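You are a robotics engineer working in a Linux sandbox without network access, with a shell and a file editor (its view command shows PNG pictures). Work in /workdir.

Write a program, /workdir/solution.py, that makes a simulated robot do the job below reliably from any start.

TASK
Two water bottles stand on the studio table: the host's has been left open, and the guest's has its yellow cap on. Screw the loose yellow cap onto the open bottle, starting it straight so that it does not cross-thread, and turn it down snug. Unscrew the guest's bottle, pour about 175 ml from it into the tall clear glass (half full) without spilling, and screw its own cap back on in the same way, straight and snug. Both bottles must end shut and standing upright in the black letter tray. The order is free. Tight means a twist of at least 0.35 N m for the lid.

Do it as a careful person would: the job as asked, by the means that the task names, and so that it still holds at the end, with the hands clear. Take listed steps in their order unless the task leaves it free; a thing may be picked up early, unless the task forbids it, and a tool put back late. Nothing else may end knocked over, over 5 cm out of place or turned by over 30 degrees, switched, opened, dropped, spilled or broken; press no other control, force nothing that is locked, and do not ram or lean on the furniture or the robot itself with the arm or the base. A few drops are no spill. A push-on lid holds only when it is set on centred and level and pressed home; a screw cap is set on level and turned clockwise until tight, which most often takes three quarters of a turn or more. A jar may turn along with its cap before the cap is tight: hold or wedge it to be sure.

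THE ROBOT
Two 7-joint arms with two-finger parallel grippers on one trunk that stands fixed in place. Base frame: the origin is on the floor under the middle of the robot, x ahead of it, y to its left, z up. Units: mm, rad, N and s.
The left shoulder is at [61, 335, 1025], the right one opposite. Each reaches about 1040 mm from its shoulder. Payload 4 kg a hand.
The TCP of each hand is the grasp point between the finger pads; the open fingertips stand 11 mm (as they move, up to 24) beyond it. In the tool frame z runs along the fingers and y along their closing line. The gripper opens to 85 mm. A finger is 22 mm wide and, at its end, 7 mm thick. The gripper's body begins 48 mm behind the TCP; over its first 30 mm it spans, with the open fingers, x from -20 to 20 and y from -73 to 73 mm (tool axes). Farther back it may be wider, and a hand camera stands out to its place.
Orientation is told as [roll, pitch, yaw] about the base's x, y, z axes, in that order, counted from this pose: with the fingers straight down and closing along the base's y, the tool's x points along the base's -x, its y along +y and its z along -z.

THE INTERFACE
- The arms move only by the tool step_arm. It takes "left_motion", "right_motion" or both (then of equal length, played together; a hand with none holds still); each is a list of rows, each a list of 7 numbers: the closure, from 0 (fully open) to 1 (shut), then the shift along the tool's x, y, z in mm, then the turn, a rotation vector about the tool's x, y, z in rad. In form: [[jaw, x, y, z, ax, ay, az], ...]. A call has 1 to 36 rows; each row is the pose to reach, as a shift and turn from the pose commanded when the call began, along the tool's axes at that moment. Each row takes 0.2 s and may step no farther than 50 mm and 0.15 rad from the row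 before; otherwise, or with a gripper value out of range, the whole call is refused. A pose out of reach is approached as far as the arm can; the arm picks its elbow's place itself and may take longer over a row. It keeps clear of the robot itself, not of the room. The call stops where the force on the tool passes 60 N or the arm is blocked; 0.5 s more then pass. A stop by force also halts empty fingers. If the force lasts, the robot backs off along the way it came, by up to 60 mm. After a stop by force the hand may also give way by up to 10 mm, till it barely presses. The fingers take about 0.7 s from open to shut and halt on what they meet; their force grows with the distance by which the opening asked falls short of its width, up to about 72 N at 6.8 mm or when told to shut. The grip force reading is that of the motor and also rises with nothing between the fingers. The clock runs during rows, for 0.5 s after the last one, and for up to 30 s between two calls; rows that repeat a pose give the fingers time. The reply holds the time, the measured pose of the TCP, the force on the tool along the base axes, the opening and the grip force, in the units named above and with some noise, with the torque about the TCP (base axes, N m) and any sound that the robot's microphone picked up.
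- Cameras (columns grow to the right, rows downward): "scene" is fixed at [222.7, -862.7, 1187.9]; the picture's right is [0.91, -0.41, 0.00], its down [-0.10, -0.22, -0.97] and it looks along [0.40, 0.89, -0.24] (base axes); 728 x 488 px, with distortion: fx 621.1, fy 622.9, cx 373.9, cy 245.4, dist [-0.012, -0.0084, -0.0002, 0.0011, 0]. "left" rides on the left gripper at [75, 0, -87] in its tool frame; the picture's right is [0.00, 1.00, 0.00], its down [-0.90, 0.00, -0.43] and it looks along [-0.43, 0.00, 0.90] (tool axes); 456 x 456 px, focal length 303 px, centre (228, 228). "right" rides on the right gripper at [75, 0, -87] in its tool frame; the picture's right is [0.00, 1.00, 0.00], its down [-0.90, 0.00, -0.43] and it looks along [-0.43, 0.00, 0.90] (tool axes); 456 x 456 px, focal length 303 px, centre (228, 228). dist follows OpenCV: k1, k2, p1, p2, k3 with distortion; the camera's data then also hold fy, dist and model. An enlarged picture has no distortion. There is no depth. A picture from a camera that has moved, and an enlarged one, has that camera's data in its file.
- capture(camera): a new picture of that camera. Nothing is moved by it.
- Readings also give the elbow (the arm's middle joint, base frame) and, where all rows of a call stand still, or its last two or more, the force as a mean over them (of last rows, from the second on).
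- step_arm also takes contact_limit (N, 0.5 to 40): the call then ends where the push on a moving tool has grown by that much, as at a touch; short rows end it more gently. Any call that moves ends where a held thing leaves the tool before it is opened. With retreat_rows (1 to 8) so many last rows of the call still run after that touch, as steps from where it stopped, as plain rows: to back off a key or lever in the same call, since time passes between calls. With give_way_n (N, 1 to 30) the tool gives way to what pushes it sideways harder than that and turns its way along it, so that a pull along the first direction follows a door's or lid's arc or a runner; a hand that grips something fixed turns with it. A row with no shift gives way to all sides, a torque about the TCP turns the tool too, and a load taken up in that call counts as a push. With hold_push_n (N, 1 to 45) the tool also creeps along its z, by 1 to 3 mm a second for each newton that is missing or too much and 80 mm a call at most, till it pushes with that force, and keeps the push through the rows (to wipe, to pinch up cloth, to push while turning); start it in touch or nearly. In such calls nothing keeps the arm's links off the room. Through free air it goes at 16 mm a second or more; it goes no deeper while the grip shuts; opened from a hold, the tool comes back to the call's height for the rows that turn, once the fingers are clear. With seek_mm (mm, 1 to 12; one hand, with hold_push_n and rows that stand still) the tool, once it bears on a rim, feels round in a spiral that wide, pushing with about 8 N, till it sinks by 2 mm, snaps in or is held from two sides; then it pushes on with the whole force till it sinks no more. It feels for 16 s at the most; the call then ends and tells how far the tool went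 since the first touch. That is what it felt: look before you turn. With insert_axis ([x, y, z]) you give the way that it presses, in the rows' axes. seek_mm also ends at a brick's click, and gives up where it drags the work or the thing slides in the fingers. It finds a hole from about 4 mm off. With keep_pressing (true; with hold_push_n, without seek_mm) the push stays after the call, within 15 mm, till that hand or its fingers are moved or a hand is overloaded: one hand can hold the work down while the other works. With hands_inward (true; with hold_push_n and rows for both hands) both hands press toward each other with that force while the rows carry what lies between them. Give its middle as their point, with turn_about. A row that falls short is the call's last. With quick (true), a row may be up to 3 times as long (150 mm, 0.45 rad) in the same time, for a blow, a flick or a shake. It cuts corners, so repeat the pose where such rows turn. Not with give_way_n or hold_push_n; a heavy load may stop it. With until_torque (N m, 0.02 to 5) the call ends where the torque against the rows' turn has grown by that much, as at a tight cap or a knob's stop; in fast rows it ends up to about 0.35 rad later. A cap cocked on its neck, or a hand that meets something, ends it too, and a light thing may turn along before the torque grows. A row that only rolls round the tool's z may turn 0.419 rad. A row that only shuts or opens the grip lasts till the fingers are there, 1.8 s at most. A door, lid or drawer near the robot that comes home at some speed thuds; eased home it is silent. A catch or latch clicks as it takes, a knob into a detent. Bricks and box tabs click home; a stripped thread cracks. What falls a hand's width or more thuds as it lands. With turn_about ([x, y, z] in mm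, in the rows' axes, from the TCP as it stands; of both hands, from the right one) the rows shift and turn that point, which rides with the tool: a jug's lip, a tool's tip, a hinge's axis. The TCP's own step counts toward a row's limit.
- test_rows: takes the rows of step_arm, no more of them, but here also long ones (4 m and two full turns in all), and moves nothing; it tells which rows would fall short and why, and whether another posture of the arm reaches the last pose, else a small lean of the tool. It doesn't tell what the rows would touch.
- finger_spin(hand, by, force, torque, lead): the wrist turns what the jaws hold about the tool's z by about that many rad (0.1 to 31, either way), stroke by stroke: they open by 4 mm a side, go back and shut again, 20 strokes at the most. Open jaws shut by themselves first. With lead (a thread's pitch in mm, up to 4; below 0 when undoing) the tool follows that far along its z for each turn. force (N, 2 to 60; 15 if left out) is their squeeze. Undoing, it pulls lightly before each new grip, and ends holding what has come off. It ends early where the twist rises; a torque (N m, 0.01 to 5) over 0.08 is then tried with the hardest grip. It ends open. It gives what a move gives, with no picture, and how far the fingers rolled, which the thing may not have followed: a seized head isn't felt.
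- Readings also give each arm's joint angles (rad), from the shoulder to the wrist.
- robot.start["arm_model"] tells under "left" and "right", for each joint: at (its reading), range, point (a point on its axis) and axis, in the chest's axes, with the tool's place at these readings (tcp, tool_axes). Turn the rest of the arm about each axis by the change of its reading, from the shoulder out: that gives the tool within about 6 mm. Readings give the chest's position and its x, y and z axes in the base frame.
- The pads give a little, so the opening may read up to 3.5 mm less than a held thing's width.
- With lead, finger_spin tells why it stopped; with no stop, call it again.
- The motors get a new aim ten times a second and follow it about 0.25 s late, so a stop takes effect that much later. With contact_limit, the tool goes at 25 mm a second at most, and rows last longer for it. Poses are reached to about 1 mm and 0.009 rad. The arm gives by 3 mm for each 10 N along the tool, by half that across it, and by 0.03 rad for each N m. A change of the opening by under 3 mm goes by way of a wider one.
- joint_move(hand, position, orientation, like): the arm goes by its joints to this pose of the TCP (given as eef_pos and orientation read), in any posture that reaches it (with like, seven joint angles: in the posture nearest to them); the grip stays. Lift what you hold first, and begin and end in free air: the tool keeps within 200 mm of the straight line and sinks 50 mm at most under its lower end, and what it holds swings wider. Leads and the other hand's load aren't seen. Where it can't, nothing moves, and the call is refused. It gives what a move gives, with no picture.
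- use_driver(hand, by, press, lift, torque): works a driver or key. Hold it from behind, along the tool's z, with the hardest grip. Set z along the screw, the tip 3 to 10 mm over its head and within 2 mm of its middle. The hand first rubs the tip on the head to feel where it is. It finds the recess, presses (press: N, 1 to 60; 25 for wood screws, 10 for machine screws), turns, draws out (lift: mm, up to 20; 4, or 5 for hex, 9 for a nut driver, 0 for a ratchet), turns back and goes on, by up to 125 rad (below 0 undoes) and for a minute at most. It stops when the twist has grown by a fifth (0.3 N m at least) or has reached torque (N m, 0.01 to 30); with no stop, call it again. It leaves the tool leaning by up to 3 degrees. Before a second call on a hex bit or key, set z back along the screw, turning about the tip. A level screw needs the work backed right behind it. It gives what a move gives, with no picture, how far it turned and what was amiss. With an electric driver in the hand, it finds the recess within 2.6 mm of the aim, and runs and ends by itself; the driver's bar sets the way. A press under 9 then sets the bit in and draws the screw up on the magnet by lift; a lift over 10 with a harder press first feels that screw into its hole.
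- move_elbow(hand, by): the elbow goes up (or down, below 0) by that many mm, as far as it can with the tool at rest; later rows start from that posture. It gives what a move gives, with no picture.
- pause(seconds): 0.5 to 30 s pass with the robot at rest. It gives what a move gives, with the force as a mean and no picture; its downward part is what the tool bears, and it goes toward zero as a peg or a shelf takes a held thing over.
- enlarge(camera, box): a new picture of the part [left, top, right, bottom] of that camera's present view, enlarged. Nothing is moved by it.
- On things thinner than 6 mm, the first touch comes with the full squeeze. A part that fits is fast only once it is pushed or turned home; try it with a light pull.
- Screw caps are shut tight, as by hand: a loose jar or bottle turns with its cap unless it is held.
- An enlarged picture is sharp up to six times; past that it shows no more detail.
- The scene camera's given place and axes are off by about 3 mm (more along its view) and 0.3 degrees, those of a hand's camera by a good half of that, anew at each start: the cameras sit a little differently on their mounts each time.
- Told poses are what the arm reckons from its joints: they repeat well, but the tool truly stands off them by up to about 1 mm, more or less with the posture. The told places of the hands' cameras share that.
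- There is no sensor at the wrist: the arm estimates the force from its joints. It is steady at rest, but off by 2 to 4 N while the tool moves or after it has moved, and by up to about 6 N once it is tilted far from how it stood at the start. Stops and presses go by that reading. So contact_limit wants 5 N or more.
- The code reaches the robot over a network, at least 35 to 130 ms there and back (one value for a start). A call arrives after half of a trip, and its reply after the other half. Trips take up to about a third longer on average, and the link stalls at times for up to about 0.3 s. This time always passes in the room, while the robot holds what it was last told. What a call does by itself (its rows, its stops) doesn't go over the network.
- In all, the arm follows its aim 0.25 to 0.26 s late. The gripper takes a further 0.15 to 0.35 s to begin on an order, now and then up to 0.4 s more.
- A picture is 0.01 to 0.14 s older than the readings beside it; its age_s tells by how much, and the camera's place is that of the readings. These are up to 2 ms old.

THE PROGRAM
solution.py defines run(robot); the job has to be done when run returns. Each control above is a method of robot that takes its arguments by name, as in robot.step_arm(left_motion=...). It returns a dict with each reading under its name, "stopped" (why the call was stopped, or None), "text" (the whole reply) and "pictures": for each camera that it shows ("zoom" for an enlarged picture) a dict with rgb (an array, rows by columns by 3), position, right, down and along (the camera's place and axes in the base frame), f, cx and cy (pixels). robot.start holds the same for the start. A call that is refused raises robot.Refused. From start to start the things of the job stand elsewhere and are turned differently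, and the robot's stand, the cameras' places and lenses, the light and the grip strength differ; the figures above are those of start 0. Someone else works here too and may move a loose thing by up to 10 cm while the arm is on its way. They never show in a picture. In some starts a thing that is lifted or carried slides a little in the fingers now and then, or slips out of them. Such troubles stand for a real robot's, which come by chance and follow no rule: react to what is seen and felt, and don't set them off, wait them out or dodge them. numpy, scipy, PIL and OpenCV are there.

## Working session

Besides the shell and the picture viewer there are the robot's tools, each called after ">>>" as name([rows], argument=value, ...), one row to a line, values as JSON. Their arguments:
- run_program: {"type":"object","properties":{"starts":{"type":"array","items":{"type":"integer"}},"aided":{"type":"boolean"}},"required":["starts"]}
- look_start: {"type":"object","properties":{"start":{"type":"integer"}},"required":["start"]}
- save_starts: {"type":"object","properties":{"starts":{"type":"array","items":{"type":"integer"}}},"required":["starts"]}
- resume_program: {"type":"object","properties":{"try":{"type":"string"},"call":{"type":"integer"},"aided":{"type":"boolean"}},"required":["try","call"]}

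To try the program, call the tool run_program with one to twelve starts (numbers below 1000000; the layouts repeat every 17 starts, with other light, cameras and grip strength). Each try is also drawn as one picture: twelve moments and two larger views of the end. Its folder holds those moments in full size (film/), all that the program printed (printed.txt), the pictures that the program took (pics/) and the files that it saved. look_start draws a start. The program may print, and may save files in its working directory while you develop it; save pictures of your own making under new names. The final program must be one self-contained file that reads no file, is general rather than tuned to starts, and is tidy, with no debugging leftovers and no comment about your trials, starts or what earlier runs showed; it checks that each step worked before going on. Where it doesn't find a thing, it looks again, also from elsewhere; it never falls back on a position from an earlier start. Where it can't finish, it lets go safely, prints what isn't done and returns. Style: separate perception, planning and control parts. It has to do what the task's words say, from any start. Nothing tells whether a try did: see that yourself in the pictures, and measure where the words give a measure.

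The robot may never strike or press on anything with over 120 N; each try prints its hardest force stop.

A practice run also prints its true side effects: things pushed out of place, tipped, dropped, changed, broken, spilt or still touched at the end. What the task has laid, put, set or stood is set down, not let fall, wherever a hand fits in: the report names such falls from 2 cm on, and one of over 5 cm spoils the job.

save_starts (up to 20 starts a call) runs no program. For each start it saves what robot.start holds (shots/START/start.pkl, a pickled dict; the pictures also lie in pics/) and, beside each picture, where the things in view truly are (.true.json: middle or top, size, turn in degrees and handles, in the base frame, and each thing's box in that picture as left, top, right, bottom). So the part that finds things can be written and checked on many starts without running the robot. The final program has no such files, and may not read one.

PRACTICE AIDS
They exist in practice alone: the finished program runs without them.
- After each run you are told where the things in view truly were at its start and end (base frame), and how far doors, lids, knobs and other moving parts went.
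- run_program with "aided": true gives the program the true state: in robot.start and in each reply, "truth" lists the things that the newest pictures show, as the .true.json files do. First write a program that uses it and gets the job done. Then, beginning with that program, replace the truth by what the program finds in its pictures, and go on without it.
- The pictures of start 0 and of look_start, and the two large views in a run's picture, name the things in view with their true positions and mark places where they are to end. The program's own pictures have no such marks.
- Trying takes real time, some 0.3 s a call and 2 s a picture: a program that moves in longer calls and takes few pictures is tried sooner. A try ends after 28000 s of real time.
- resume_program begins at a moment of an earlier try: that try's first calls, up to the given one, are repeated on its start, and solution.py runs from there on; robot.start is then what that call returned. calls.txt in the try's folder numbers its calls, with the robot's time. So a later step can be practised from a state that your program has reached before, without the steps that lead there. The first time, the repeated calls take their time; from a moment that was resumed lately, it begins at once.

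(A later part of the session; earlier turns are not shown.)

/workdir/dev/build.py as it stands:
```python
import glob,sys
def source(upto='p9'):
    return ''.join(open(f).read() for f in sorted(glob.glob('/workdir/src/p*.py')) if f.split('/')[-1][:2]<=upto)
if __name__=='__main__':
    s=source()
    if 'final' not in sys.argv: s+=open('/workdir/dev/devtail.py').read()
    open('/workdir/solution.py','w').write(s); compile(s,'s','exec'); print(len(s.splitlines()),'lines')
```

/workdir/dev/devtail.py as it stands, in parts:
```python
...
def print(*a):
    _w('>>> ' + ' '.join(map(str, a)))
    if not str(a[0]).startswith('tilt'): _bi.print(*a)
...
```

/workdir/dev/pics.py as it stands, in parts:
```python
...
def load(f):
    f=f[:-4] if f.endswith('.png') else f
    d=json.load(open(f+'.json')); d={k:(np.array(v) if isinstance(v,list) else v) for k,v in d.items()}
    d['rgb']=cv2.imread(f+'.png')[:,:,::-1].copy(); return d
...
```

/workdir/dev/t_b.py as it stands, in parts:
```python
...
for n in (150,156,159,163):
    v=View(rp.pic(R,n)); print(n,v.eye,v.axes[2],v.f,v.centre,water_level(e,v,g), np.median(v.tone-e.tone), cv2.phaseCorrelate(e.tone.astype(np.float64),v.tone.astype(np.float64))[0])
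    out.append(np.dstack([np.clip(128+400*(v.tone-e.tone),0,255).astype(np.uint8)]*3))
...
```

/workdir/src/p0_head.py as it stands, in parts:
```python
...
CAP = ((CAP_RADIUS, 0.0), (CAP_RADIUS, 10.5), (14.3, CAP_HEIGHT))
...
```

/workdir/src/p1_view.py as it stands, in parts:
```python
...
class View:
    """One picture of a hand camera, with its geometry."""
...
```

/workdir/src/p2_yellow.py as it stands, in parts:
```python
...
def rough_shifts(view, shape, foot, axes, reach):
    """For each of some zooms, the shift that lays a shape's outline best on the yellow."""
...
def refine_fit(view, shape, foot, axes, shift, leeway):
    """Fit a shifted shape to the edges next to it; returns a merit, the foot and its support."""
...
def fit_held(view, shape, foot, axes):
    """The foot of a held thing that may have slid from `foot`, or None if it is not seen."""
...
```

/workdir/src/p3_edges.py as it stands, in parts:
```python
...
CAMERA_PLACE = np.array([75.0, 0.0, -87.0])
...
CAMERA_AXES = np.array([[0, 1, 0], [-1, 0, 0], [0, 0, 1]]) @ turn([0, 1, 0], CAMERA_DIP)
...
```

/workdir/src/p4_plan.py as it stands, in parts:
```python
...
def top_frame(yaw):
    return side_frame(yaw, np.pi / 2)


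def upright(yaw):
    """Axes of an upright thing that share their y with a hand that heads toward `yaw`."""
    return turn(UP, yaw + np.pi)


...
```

View /tmp/m.png

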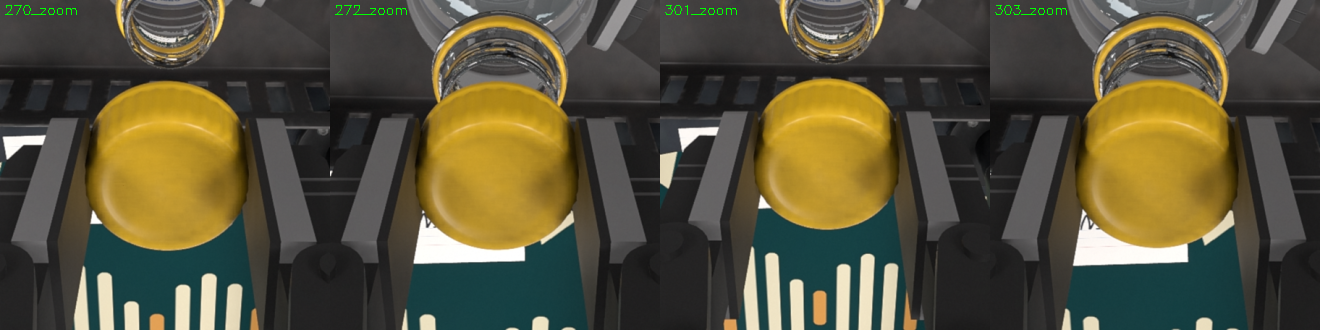

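```bash
cd /workdir/dev; cat > t_h7.py <<'E'
import build,pics,glob,sys,json
exec(build.source('p6'))
np.set_printoptions(precision=2,suppress=True)
P='/workdir/runs/022_start2002/pics/'
axes=top_frame(0).T@upright(0)
for place in (CAMERA_PLACE,CAMERA_PLACE+[1,0,0],CAMERA_PLACE+[-1,0.5,1]):
    foot=np.array([0,0,26.])
    for n in (180,270,272,303):
        v=View(pics.load(P+f'{n}_zoom'),place,CAMERA_AXES)
        s=fit_held(v,CAP,foot,axes)
        print(n,'known',foot,'seen',s)
        if n==272:
            for drop in (0,8,-6,20,40):
                f0=foot-drop*axes[:,2]
                print('   drop',drop,[ (round(m,2),(p-foot).round(1).tolist(),round(su,2)) for m,p,su in (refine_fit(v,CAP,f0,axes,sh,(50,50,12)) for sh in rough_shifts(v,CAP,f0,axes,14))])
            print('   near',refine_fit(v,CAP,foot,axes,np.zeros(3),(50,50,12)))
        if n in (180,270) and s is not None: foot=s*[1,0,1]
E
python3 t_h7.py 2>&1 | sed 's/np.float64//g' | cut -c1-260
```

```text
180 known [ 0.  0. 26.] seen None
270 known [ 0.  0. 26.] seen [-0.7  -1.69 26.68]
272 known [-0.7  -0.   26.68] seen [-1.26 -1.74 27.61]
   drop 0 [((0.36), [-7.5, -1.8, 14.2], (0.46)), ((0.58), [-0.6, -1.7, 0.9], (0.64)), ((0.4), [-0.0, -0.4, -0.2], (0.55)), ((0.39), [0.1, -0.5, -0.4], (0.54)), ((0.46), [6.3, -1.7, -12.3], (0.54))]
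   drop 8 [((0.5), [0.9, -1.5, 30.4], (0.56)), ((0.38), [-5.5, -1.8, 6.2], (0.55)), ((0.38), [-5.5, -1.8, 6.2], (0.55)), ((0.57), [-0.6, -1.7, 0.9], (0.64)), ((0.38), [-0.2, -0.4, -0.0], (0.52))]
   drop -6 [((0.41), [-5.6, -1.8, 6.3], (0.58)), ((0.4), [0.0, -0.4, -0.3], (0.56)), ((0.4), [0.1, -0.4, -0.3], (0.54)), ((0.47), [6.3, -1.7, -12.3], (0.55)), ((0.46), [6.3, -1.7, -12.3], (0.53))]
   drop 20 [((0.5), [0.8, -1.5, 30.5], (0.54)), ((0.5), [0.9, -1.5, 30.4], (0.54)), ((0.5), [0.9, -1.5, 30.3], (0.55)), ((0.35), [-5.5, -1.8, 6.1], (0.54)), ((0.56), [-0.6, -1.8, 0.9], (0.65))]
   drop 40 [((0.26), [-8.7, -3.5, 52.9], (0.42)), ((0.26), [-7.5, -0.3, 50.0], (0.38)), ((0.49), [0.8, -1.5, 30.5], (0.54)), ((0.49), [0.8, -1.5, 30.6], (0.54)), ((0.49), [0.8, -1.5, 30.5], (0.54))]
   near ((0.3979680953501898), array([-0.82, -0.41, 26.61]), (0.5416666666666666))
303 known [-0.7  -0.   26.68] seen [-1.31 -1.75 27.61]
180 known [ 0.  0. 26.] seen None
270 known [ 0.  0. 26.] seen [ 0.3  -1.68 26.68]
272 known [ 0.3  -0.   26.68] seen [-0.26 -1.74 27.61]
   drop 0 [((0.36), [-7.5, -1.8, 14.2], (0.46)), ((0.58), [-0.6, -1.7, 0.9], (0.64)), ((0.4), [-0.0, -0.4, -0.2], (0.54)), ((0.39), [0.1, -0.5, -0.4], (0.53)), ((0.46), [6.3, -1.7, -12.3], (0.54))]
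   drop 8 [((0.49), [0.9, -1.5, 30.4], (0.56)), ((0.38), [-5.6, -1.8, 6.2], (0.54)), ((0.38), [-5.5, -1.8, 6.2], (0.55)), ((0.57), [-0.6, -1.7, 0.9], (0.64)), ((0.38), [-0.2, -0.4, -0.0], (0.52))]
   drop -6 [((0.41), [-5.6, -1.8, 6.3], (0.58)), ((0.4), [0.1, -0.4, -0.3], (0.56)), ((0.4), [0.1, -0.4, -0.3], (0.54)), ((0.47), [6.3, -1.7, -12.3], (0.55)), ((0.46), [6.3, -1.7, -12.4], (0.53))]
   drop 20 [((0.5), [0.8, -1.5, 30.5], (0.54)), ((0.5), [0.9, -1.5, 30.4], (0.54)), ((0.5), [0.9, -1.5, 30.4], (0.55)), ((0.35), [-5.5, -1.8, 6.1], (0.53)), ((0.56), [-0.6, -1.8, 0.9], (0.65))]
   drop 40 [((0.26), [-8.5, -3.5, 52.6], (0.43)), ((0.25), [-7.5, -0.3, 50.0], (0.38)), ((0.49), [0.8, -1.5, 30.5], (0.54)), ((0.49), [0.8, -1.5, 30.6], (0.54)), ((0.49), [0.8, -1.5, 30.6], (0.54))]
   near ((0.3977505759766178), array([ 0.19, -0.41, 26.58]), (0.5333333333333333))
303 known [ 0.3  -0.   26.68] seen [-0.31 -1.75 27.61]
180 known [ 0.  0. 26.] seen None
270 known [ 0.  0. 26.] seen [-1.7  -1.19 27.68]
272 known [-1.7  -0.   27.68] seen [-2.26 -1.24 28.61]
   drop 0 [((0.4), [-5.7, -1.3, 6.3], (0.57)), ((0.58), [-0.6, -1.2, 0.9], (0.64)), ((0.58), [-0.6, -1.2, 0.9], (0.64)), ((0.39), [0.1, 0.0, -0.4], (0.53)), ((0.46), [6.3, -1.2, -12.3], (0.54))]
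   drop 8 [((0.49), [0.9, -1.0, 30.4], (0.56)), ((0.35), [-7.5, -1.3, 14.3], (0.46)), ((0.38), [-5.6, -1.3, 6.2], (0.55)), ((0.38), [-0.1, 0.1, -0.1], (0.52)), ((0.38), [-0.1, 0.1, -0.1], (0.52))]
   drop -6 [((0.41), [-5.6, -1.3, 6.3], (0.58)), ((0.58), [-0.6, -1.2, 0.9], (0.64)), ((0.4), [0.1, 0.1, -0.3], (0.56)), ((0.47), [6.3, -1.2, -12.3], (0.55)), ((0.46), [6.3, -1.2, -12.3], (0.53))]
   drop 20 [((0.5), [0.8, -1.0, 30.5], (0.54)), ((0.5), [0.9, -1.0, 30.4], (0.55)), ((0.5), [0.9, -1.0, 30.4], (0.55)), ((0.35), [-5.5, -1.3, 6.1], (0.53)), ((0.56), [-0.6, -1.3, 0.9], (0.65))]
   drop 40 [((0.26), [-7.3, 0.2, 49.7], (0.38)), ((0.25), [-7.2, 0.2, 49.4], (0.36)), ((0.49), [0.8, -1.0, 30.6], (0.54)), ((0.49), [0.8, -1.0, 30.6], (0.54)), ((0.49), [0.8, -1.0, 30.6], (0.54))]
   near ((0.39681159393245286), array([-1.73,  0.07, 27.47]), (0.5333333333333333))
303 known [-1.7  -0.   27.68] seen [-2.31 -1.25 28.61]
```

```bash
cd /workdir; ls; wc -l src/*.py; md5sum solution.py; cat src/p0*.py
```

```text
dev
old
pics
runs
shots
solution.py
src
start0
summ.py
   65 src/p0_head.py
   64 src/p1_view.py
  178 src/p2_yellow.py
  213 src/p3_edges.py
  326 src/p4_plan.py
  363 src/p5_hand.py
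  653 src/p6_job.py
 1862 total
8fb793a8220881e5a92104a849897d0c  solution.py
"""Cap the host's bottle, pour the guest half a glass and leave both bottles shut in the tray.

The left hand holds, carries and pours; the right hand works the caps and watches the glass.
Lengths are in mm and angles in rad, in the robot's base frame unless a name says otherwise.
"""
from dataclasses import dataclass
from functools import cached_property
from itertools import product

import cv2
import numpy as np
from scipy.ndimage import gaussian_filter, gaussian_filter1d, maximum_filter
from scipy.optimize import least_squares
from scipy.spatial.transform import Rotation

deg = np.radians
UP = np.array([0.0, 0.0, 1.0])

# Sizes of the things; heights count from a thing's foot.
TABLE = 750.0
TRAY_FLOOR = TABLE + 4.0
TRAY_HALF = np.array([127.5, 172.5])
TRAY_WALL = 65.0
BOTTLE_RADIUS = 32.0
MOUTH_HEIGHT = 213.0
MOUTH_RADIUS = 11.0
CAP_SEAT = 203.0
CAP_RADIUS = 15.65
CAP_HEIGHT = 13.0
GLASS_RADIUS = 31.5
GLASS_BORE = 29.3
GLASS_HEIGHT = 150.0
GLASS_FLOOR = 13.0

# Outlines of the yellow parts, as (radius, height) circles.
CAP = ((CAP_RADIUS, 0.0), (CAP_RADIUS, 10.5), (14.3, CAP_HEIGHT))
OPEN_NECK = ((15.8, 197.3), (15.8, 201.5))
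SHUT_NECK = OPEN_NECK + tuple((r, CAP_SEAT + z) for r, z in CAP)
THREAD = ((14.6, 202.5), (14.6, MOUTH_HEIGHT + 0.5))


class Trouble(Exception):
    """A step did not work and could not be put right."""


def heading(yaw):
    return np.array([np.cos(yaw), np.sin(yaw), 0.0])


def turn(axis, angle):
    return Rotation.from_rotvec(np.asarray(axis, float) * angle).as_matrix()


def at_height(point, z):
    return np.array([point[0], point[1], z], float)


def gap(a, b):
    """Horizontal distance between two points."""
    return float(np.hypot(a[0] - b[0], a[1] - b[1]))


def circle(count):
    angles = np.linspace(0, 2 * np.pi, count, endpoint=False)
    return np.column_stack([np.cos(angles), np.sin(angles), np.zeros(count)])
```

```bash
cd /workdir; cat src/p1*.py src/p2*.py
```

```text
# ---------------------------------------------------------------- perception

class View:
    """One picture of a hand camera, with its geometry."""

    def __init__(self, picture, eye=None, axes=None):
        self.rgb = np.asarray(picture["rgb"], np.float32)
        self.eye = np.asarray(picture["position"], float) if eye is None else eye
        told = np.array([picture[k] for k in ("right", "down", "along")], float)
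        self.axes = told if axes is None else axes
        self.f = float(picture["f"])
        self.centre = np.array([picture["cx"], picture["cy"]], float) - 0.5
        self.size = np.array(self.rgb.shape[1::-1])

    def project(self, points):
        local = (points - self.eye) @ self.axes.T
        return self.centre + self.f * local[..., :2] / np.maximum(local[..., 2:], 1e-3)

    def scale(self, point):
        """Pixels to the mm at a point."""
        return self.f / max((point - self.eye) @ self.axes[2], 1e-3)

    def on_level(self, pixel, z):
        """Where a pixel's ray meets the level z, or None."""
        ray = np.append((pixel - self.centre) / self.f, 1.0) @ self.axes
        reach = (z - self.eye[2]) / ray[2]
        return self.eye + reach * ray if reach > 0 else None

    def shows(self, pixels, margin=1):
        return np.all((pixels >= margin) & (pixels <= self.size - 1 - margin), axis=-1)

    @staticmethod
    def sample(image, pixels):
        grid = pixels.reshape(-1, pixels.shape[-2], 2).astype(np.float32)
        values = cv2.remap(image, grid, None, cv2.INTER_LINEAR, borderMode=cv2.BORDER_REPLICATE)
        return values.reshape(pixels.shape[:-1] + image.shape[2:])

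    @cached_property
    def balanced(self):
        """The picture with its colour cast taken out."""
        pixels = self.rgb[::3, ::3].reshape(-1, 3)
        top, low = pixels.max(1), pixels.min(1)
        plain = pixels[(top < 235) & (low > 25) & (low > 0.6 * top)]
        if len(plain) < 100:
            return self.rgb
        return self.rgb / np.median(plain / plain.mean(1, keepdims=True), axis=0)

    @cached_property
    def yellow(self):
        red, green, blue = cv2.split(cv2.GaussianBlur(self.balanced, (0, 0), 0.7))
        return np.minimum(red, green) - blue

    @cached_property
    def yellow_mask(self):
        red, green, _ = cv2.split(self.balanced)
        return ((self.yellow > 14 + 0.07 * np.maximum(red, green))
                & (red > 0.78 * green) & (green > 0.62 * red))

    @cached_property
    def tone(self):
        """Log brightness: its contrasts do not depend on the exposure."""
        return np.log(self.rgb.mean(2) + 20)


def shape_points(shape, foot, axes=np.eye(3)):
    rim = circle(96)
    return foot + np.vstack([r * rim + z * UP for r, z in shape]) @ axes.T


def shape_middle(shape):
    return (shape[0][1] + shape[-1][1]) / 2


def hull_of(pixels):
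    return cv2.convexHull(pixels.astype(np.float32))


def shared_area(hull, other):
    return cv2.intersectConvexConvex(hull, other)[0]


def outline(pixels, count=120):
    """Points round the hull of some pixels, denser in its bends, and their outward normals."""
    hull = hull_of(pixels)[:, 0].astype(float)
    sides = np.roll(hull, -1, 0) - hull
    lengths = np.linalg.norm(sides, axis=1)
    tangents = sides / lengths[:, None]
    weights = lengths * np.where(lengths > 0.03 * lengths.sum(), 2, 1)
    ends = np.cumsum(weights)
    along = (np.arange(count) + 0.5) / count * ends[-1]
    index = np.searchsorted(ends, along)
    points = hull[index] + sides[index] * (1 + (along - ends[index]) / weights[index])[:, None]
    normals = tangents[index, ::-1] * [1, -1]
    return points, normals * np.sign(np.sum(normals * (points - hull.mean(0)), 1))[:, None]


def visible_outline(view, shape, foot, axes):
    """A shape's outline without what lies behind the clear neck of an open bottle."""
    points, normals = outline(view.project(shape_points(shape, foot, axes)))
    if shape is not OPEN_NECK:
        return points, normals
    neck = hull_of(view.project(shape_points(THREAD, foot, axes)))
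    free = [cv2.pointPolygonTest(neck, tuple(point), False) < 0 for point in points]
    return points[free], normals[free]


def rough_shifts(view, shape, foot, axes, reach):
    """For each of some zooms, the shift that lays a shape's outline best on the yellow."""
    centre = foot + shape_middle(shape) * axes[:, 2]
    scale = view.scale(centre)
    points, normals = visible_outline(view, shape, foot, axes)
    down, across = np.gradient(cv2.GaussianBlur(view.yellow, (0, 0), max(1.0, 0.45 * scale)))
    slopes = np.dstack([across, down])
    steps = np.arange(-reach, reach + 0.1, 0.7) * scale
    shifts = np.stack(np.meshgrid(steps, steps), -1).reshape(-1, 1, 2)
    middle = view.project(centre)
    for zoom in (0.9, 0.95, 1.0, 1.05, 1.1):
        pixels = middle + zoom * (points - middle) + shifts
        fall = -np.sum(view.sample(slopes, pixels) * normals, -1) * view.shows(pixels)
        shift = shifts[np.tanh(fall * scale / 60).mean(1).argmax(), 0]
        moved = view.eye + (centre + shift @ view.axes[:2] / scale - view.eye) / zoom
        yield np.linalg.solve(axes, moved - centre)


def yellow_edges(view, points, normals, reach):
    """Where the yellow ends along each normal: the pixels, and which of them are clear edges."""
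    steps = np.arange(-reach - 3, reach + 3.25, 0.5)
    lines = points[:, None] + steps[:, None] * normals[:, None]
    fall = -gaussian_filter1d(view.sample(view.yellow, lines), 2.0, axis=1, order=1) * 2
    best = fall[:, 6:-6].argmax(1) + 6
    before, peak, after = (fall[np.arange(len(best)), best + k] for k in (-1, 0, 1))
    bend = np.minimum(before - 2 * peak + after, -1e-6)
    offset = steps[best] + 0.5 * np.clip(0.5 * (before - after) / bend, -1, 1)
    edges = points + offset[:, None] * normals
    return edges, (peak > 4) & (peak >= np.maximum(before, after)) & view.shows(edges, 2)


def refine_fit(view, shape, foot, axes, shift, leeway):
    """Fit a shifted shape to the edges next to it; returns a merit, the foot and its support."""
    def placed(state):
        return foot + axes @ state[:3]

    def misfit(state):
        pixels = view.project(shape_points(shape, placed(state), axes))
        return ((pixels @ normals.T).max(0) - np.sum(edges * normals, 1)) / scale + state[3]

    def residuals(step):
        errors = misfit(state + step)
        softened = errors / np.hypot(1, errors / reach * 2) / max(0.15, 0.8 / scale)
        return np.append(softened, (state + step) / loose)

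    scale = view.scale(foot + shape_middle(shape) * axes[:, 2])
    state = np.append(shift, 0.0)   # the shift, and how much the edges make the shape look smaller
    loose = np.append(leeway, 0.04 + 0.2 / scale)
    for reach in (1.6, 1.0, 0.7):
        points, normals = visible_outline(view, shape, placed(state), axes)
        edges, clear = yellow_edges(view, points, normals, max(2.0, reach * scale))
        if clear.sum() < 20:
            return 0.0, foot, 0.0
        edges, normals = edges[clear], normals[clear]
        state = state + least_squares(residuals, np.zeros(4), x_scale=[2, 2, 2, 0.1], max_nfev=15).x
    errors = np.abs(misfit(state)) / max(0.4, 1.5 / scale)
    share = (abs(state[3]) < 0.5) / max(view.shows(points, 2).sum(), 35)
    merit = share * np.exp(-2 * errors ** 2).sum() - 0.004 * np.sum((state / loose) ** 2)
    return merit, placed(state), share * np.sum(errors < 1)


def fit_yellow(view, shape, foot, axes=np.eye(3), leeway=(50, 50, 2)):
    """Fit a shape's outline to the yellow near `foot`; `leeway` is the doubt along its axes.

    Returns the fitted foot and its support: the share of the outline that lies on edges.
    """
    fits = [refine_fit(view, shape, foot, axes, shift, leeway)
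            for shift in rough_shifts(view, shape, foot, axes, 14)]
    return max(fits, key=lambda fit: fit[0])[1:]


def fit_held(view, shape, foot, axes):
    """The foot of a held thing that may have slid from `foot`, or None if it is not seen."""
    free = 1.0 if shape is OPEN_NECK else 0.66  # the share of its outline that no pad darkens
    seen, support, leeway = None, 0.62 * free, (50, 50, 12)
    for drop in (0, 8, -6, 20, 40):
        fit = fit_yellow(view, shape, foot - drop * axes[:, 2], axes, leeway)
        if fit[1] > support:
            seen, support = fit
        if support > 0.8 * free:
            break
    if shape is OPEN_NECK:  # a glint on the ring can pass for a slide, so a tie counts as none
        _, near, near_support = refine_fit(view, shape, foot, axes, np.zeros(3), leeway)
        if near_support > max(support - 0.1, 0.62):
            return near
    return seen


def looks_hollow(view, top):
    """Whether a flat cap with its upper face at `top` shows a bright rim with shade inside."""
    away = np.arctan2(*(top - view.eye)[1::-1])
    arc = np.array([heading(away + angle) for angle in np.linspace(-1.3, 1.3, 40)])
    rim, inside = (np.median(view.sample(view.tone, view.project(top + r * arc)))
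                   for r in (14.0, 11.8))
    return rim - inside > 0.14


def fit_fallen_cap(view, place, least_support):
    """The spot under a cap that lies in any way near `place`, and its axis; or None."""
    foot, support = fit_yellow(view, CAP, place)
    top = foot + CAP_HEIGHT * UP
    fits = [(support, foot, -UP if looks_hollow(view, top) else UP)]
    for yaw in deg(np.arange(0, 180, 10)) if support < 0.8 else ():
        axes = np.column_stack([UP, heading(yaw - np.pi / 2), heading(yaw)])
        offset = axes @ [CAP_RADIUS, 0, -CAP_HEIGHT / 2]
        foot, support = fit_yellow(view, CAP, place + offset, axes, (2, 50, 50))
        fits.append((support, foot - offset, heading(yaw)))
    support, foot, axis = max(fits, key=lambda fit: fit[0])
    return (foot, axis) if support > least_support and abs(foot[2] - place[2]) < 10 else None


def yellow_candidates(view, shape, bottles):
    """Feet of the yellow patches that look like the shape and are no neck of `bottles`."""
    mask = cv2.morphologyEx(view.yellow_mask.astype(np.uint8), cv2.MORPH_CLOSE, np.ones((3, 3)))
    necks = [hull_of(view.project(shape_points(SHUT_NECK, foot))) for foot in bottles]
    found = []
    for contour in cv2.findContours(mask, cv2.RETR_EXTERNAL, cv2.CHAIN_APPROX_NONE)[0]:
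        patch, hull = contour[:, 0].astype(float), hull_of(contour)
        middle = view.on_level((patch.min(0) + patch.max(0)) / 2, TABLE + shape_middle(shape))
        if len(patch) < 14 or middle is None or any(shared_area(neck, hull) > 0 for neck in necks):
            continue
        foot = at_height(middle, TABLE)
        model = hull_of(view.project(shape_points(shape, foot)))
        shared = shared_area(model, hull)
        overlap = shared / max(cv2.contourArea(model) + cv2.contourArea(hull) - shared, 1.0)
        if overlap > 0.35:
            found.append((overlap, foot))
    return [foot for _, foot in sorted(found, key=lambda item: -item[0])]


def yellow_on_top(view, foot):
    """Whether a bottle's mouth is covered by yellow."""
    top = view.project(foot + MOUTH_HEIGHT * UP + np.vstack([r * circle(12) for r in (2, 5, 8)]))
    return view.sample(view.yellow_mask.astype(np.float32), top).mean() > 0.8
```

```bash
cd /workdir; cat src/p3*.py
```

```text
class Ground:
    """A grid over a part of the table, on which pictures are laid out at chosen heights."""

    def __init__(self, low, high, pitch):
        self.pitch = pitch
        ticks = (np.arange(a, b, pitch) for a, b in zip(low, high))
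        self.points = np.stack(np.meshgrid(*ticks), -1)

    def lines(self, view, z):
        """The direction of the edges at the level z (doubled angle, complex), and what is seen."""
        pixels = view.project(np.dstack([self.points, np.full(self.points.shape[:2], z)]))
        seen = view.shows(pixels, 2)
        grain = max(0.6, 0.6 / (view.scale(at_height(self.points.mean((0, 1)), z)) * self.pitch))
        flat = cv2.GaussianBlur(view.sample(view.tone, pixels), (0, 0), min(grain, 1.0))
        down, across = np.gradient(flat)
        slope = (across + 1j * down) ** 2
        power = cv2.GaussianBlur(np.abs(slope), (0, 0), 1.2)
        floor = 2 * np.median(power[seen]) if seen.any() else 1.0
        parts = [cv2.GaussianBlur(part, (0, 0), 1.2) * seen / (power + floor + 1e-9)
                 for part in (slope.real, slope.imag)]
        return parts[0] + 1j * parts[1], seen

    def match(self, lines, seen, points, normals):
        """For each place: how well edges run along a figure set there, and how much of it shows."""
        cells = np.round(points[:, :2] / self.pitch).astype(int)
        half = np.abs(cells).max()
        kernels = np.zeros((3, 2 * half + 1, 2 * half + 1), np.float32)
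        doubled = (normals[:, 0] + 1j * normals[:, 1]) ** 2
        for kernel, weights in zip(kernels, (doubled.real, doubled.imag, np.ones(len(cells)))):
            np.add.at(kernel, (cells[:, 1] + half, cells[:, 0] + half), weights / len(cells))
        real, imag, share = (cv2.filter2D(image.astype(np.float32), -1, kernel, borderType=0)
                             for image, kernel in zip((lines.real, lines.imag, seen), kernels))
        return real + imag, share

    def peaks(self, score, count, apart):
        tops = np.argwhere(score == maximum_filter(score, int(apart / self.pitch) * 2 + 1))
        tops = sorted(map(tuple, tops), key=lambda cell: -score[cell])[:count]
        return [(float(score[cell]), at_height(self.points[cell], TABLE)) for cell in tops]


def glass_candidates(views, low, high, pitch):
    """Scores and places at which a glass's rim and floor are both drawn, best first."""
    ground = Ground(np.subtract(low, 40), np.add(high, 40), pitch)
    ring = circle(240)
    scores = []
    for radius, height in ((GLASS_RADIUS - 0.8, GLASS_HEIGHT), (GLASS_BORE - 1.0, GLASS_FLOOR)):
        layers = (ground.lines(view, TABLE + height) for view in views)
        total, share = np.sum([ground.match(*layer, radius * ring, ring) for layer in layers], 0)
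        scores.append(np.maximum(total, 0) / np.maximum(share, min(len(views), 2)))
    rim, floor = scores
    return ground.peaks(np.sqrt(rim * maximum_filter(floor, 5)), 6, 25)


def locate_glass(view, near, reach):
    """The foot of the glass in an enlarged view, if it stands within `reach` of `near`."""
    score, foot = glass_candidates([view], near[:2] - reach, near[:2] + reach, 0.8)[0]
    return foot if score > 0.3 else None


def level_lines(patch):
    """How clearly a level edge runs through each point of a patch whose rows are heights."""
    slopes = (gaussian_filter(patch, (1.5, 2.5, 0), order) for order in ((1, 0, 0), (0, 1, 0)))
    rise, run = (gaussian_filter((slope ** 2).sum(2), (1.5, 1)) for slope in slopes)
    return np.maximum(rise - 4 * run, 0) / (rise + 4 * run + 3 * np.median(rise) + 1e-6)


def water_level(before, view, glass, expected):
    """The height near `expected` at which a new line runs round the glass's bore, or None."""
    heights = np.arange(GLASS_FLOOR - 5, GLASS_HEIGHT - 30, 0.5)
    away, score = np.arctan2(*(glass - view.eye)[1::-1]), 1.0
    for side in (away, away + np.pi):
        arc = np.array([heading(side + angle) for angle in np.linspace(-1.1, 1.1, 130)])
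        pixels = view.project(glass + GLASS_BORE * arc + heights[:, None, None] * UP)
        new, old = (level_lines(np.log(seen.sample(seen.rgb, pixels) + 20))
                    for seen in (view, before))
        score = score * np.sqrt(gaussian_filter1d(np.maximum(new - old, 0).mean(1), 1.5))
    best = np.argmax(score / (1 + ((heights - expected) / 10) ** 2))
    level = float(heights[best])
    return level if score[best] > 0.1 and abs(level - expected) < 22 else None


@dataclass
class Tray:
    """The letter tray; its open end lies toward its own -y."""
    centre: np.ndarray
    yaw: float

    def place(self, x, y, z=TRAY_FLOOR):
        return at_height(self.centre + turn(UP, self.yaw) @ [x, y, 0.0], z)

    def local(self, points):
        return ((points - self.centre) @ turn(UP, self.yaw))[..., :2]

    def contains(self, point, margin=0.0):
        return bool(np.all(np.abs(self.local(point)) < TRAY_HALF - margin))

    def walls(self):
        """Points along all that stands at full height, the stubs at the open end included."""
        stubs = [[side * (TRAY_HALF[0] - inset), -TRAY_HALF[1], 0.0]
                 for side in (-1, 1) for inset in (12, 24, 36)]
        points = np.vstack([tray_figure(0.0, False)[0][::4], stubs])
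        return self.centre + points @ turn(UP, self.yaw).T

    def border(self):
        """Points along all that a fingertip can meet: the walls and the open end's low lip."""
        return self.centre + tray_figure(self.yaw, True)[0][::2]


def tray_figure(yaw, closed):
    """Points and normals of the tray's three walls and, if `closed`, of its front edge."""
    sides = [(1, 0), (-1, 0), (0, 1)] + [(0, -1)] * closed
    points, normals = [], []
    for side in np.array(sides):
        along = side[::-1] * TRAY_HALF
        for step in np.linspace(-1, 1, int(np.abs(along).sum())):
            points.append([*(side * (TRAY_HALF - 1.5) + step * along), 0.0])
            normals.append([*side, 0.0])
    frame = turn(UP, yaw).T
    return np.array(points) @ frame, np.array(normals) @ frame


def locate_tray(views, low, high, yaws):
    """The tray pose whose wall tops and floor are drawn best, or None if none is drawn well."""
    ground = Ground(low, high, 2.5)
    layers = []
    for height, closed in ((TABLE + TRAY_WALL, False), (TRAY_FLOOR, True)):
        lines, seen = np.sum([ground.lines(view, height) for view in views], axis=0)
        layers.append((lines / np.maximum(seen.real, 1), seen.real > 0, closed))
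    best = (0.42, None)
    for yaw in yaws:
        score = sum(ground.match(lines, seen, *tray_figure(yaw, closed))[0]
                    for lines, seen, closed in layers) / 2
        cell = np.unravel_index(score.argmax(), score.shape)
        if score[cell] > best[0]:
            best = (float(score[cell]), Tray(at_height(ground.points[cell], TABLE), yaw))
    return best[1]


CAMERA_PLACE = np.array([75.0, 0.0, -87.0])
CAMERA_DIP = deg(25.5)
CAMERA_AXES = np.array([[0, 1, 0], [-1, 0, 0], [0, 0, 1]]) @ turn([0, 1, 0], CAMERA_DIP)


class Eye:
    """The camera of one hand; `place` is where it sits in the tool's axes."""

    def __init__(self, robot, hand):
        self.robot, self.hand = robot, hand
        self.place = CAMERA_PLACE.copy()
        self.model = self.wide()

    @property
    def position(self):
        return self.hand.position + self.hand.frame @ self.place

    def wide(self):
        return View(self.robot.capture(camera=self.hand.side)["pictures"][self.hand.side])

    def enlarged(self, point, span):
        """An enlarged picture, `span` mm wide, round a point in the tool's axes, if in sight."""
        local = CAMERA_AXES @ (point - self.place)
        size, f = self.model.size, self.model.f
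        pixel = self.model.centre + f * local[:2] / max(local[2], 1e-3)
        if local[2] < 20 or not self.model.shows(pixel, 0):
            return None
        half = int(np.clip(span / 2 * f / local[2], size.min() / 12, size.min() / 2))
        corner = np.clip(pixel.astype(int) - half, 0, size - 2 * half)
        box = [int(v) for v in (*corner, *(corner + 2 * half))]
        return self.robot.enlarge(camera=self.hand.side, box=box)["pictures"]["zoom"]

    def close(self, point, span):
        """An enlarged view round a point, or None; it is placed by the hand's own readings."""
        hand = self.hand
        hand.settle()
        picture = self.enlarged(hand.frame.T @ (point - hand.position), span)
        return picture and View(picture, self.position)

    def close_in_hand(self, point, span):
        """The same for a point in the tool's axes, as a view in those axes."""
        picture = self.enlarged(point, span)
        return picture and View(picture, self.place, CAMERA_AXES)

    def measure(self, shape, foot, check_top=False):
        """The exact foot of an upright yellow part that stands at about `foot`, or None.

        With `check_top`, a bottle must also be capped just when the shape is.
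        """
        view = self.close(foot + shape_middle(shape) * UP, 64)
        if view is None:
            return None
        seen, support = fit_yellow(view, shape, foot)
        if support < 0.6 or abs(seen[2] - foot[2]) > (20 if shape is OPEN_NECK else 10):
            return None
        if check_top and shape is not CAP and yellow_on_top(view, seen) != (shape is SHUT_NECK):
            return None
        return seen

    def sees_cap_on(self, foot):
        """Whether the mouth of the bottle that stands at `foot` is seen to be covered."""
        view = self.close(foot + MOUTH_HEIGHT * UP, 64)
        return view is not None and yellow_on_top(view, foot)

    def measure_fallen_cap(self, place, least_support):
        """The exact spot under a cap that lies at about `place`, and its axis; or None."""
        view = self.close(place + CAP_HEIGHT / 2 * UP, 64)
        return view and fit_fallen_cap(view, place, least_support)

    def measure_glass(self, foot, reach=25):
        """The exact foot of a glass that stands at about `foot`, or None."""
        view = self.close(foot + GLASS_HEIGHT / 2 * UP, 190)
        return view and locate_glass(view, foot, reach)
```

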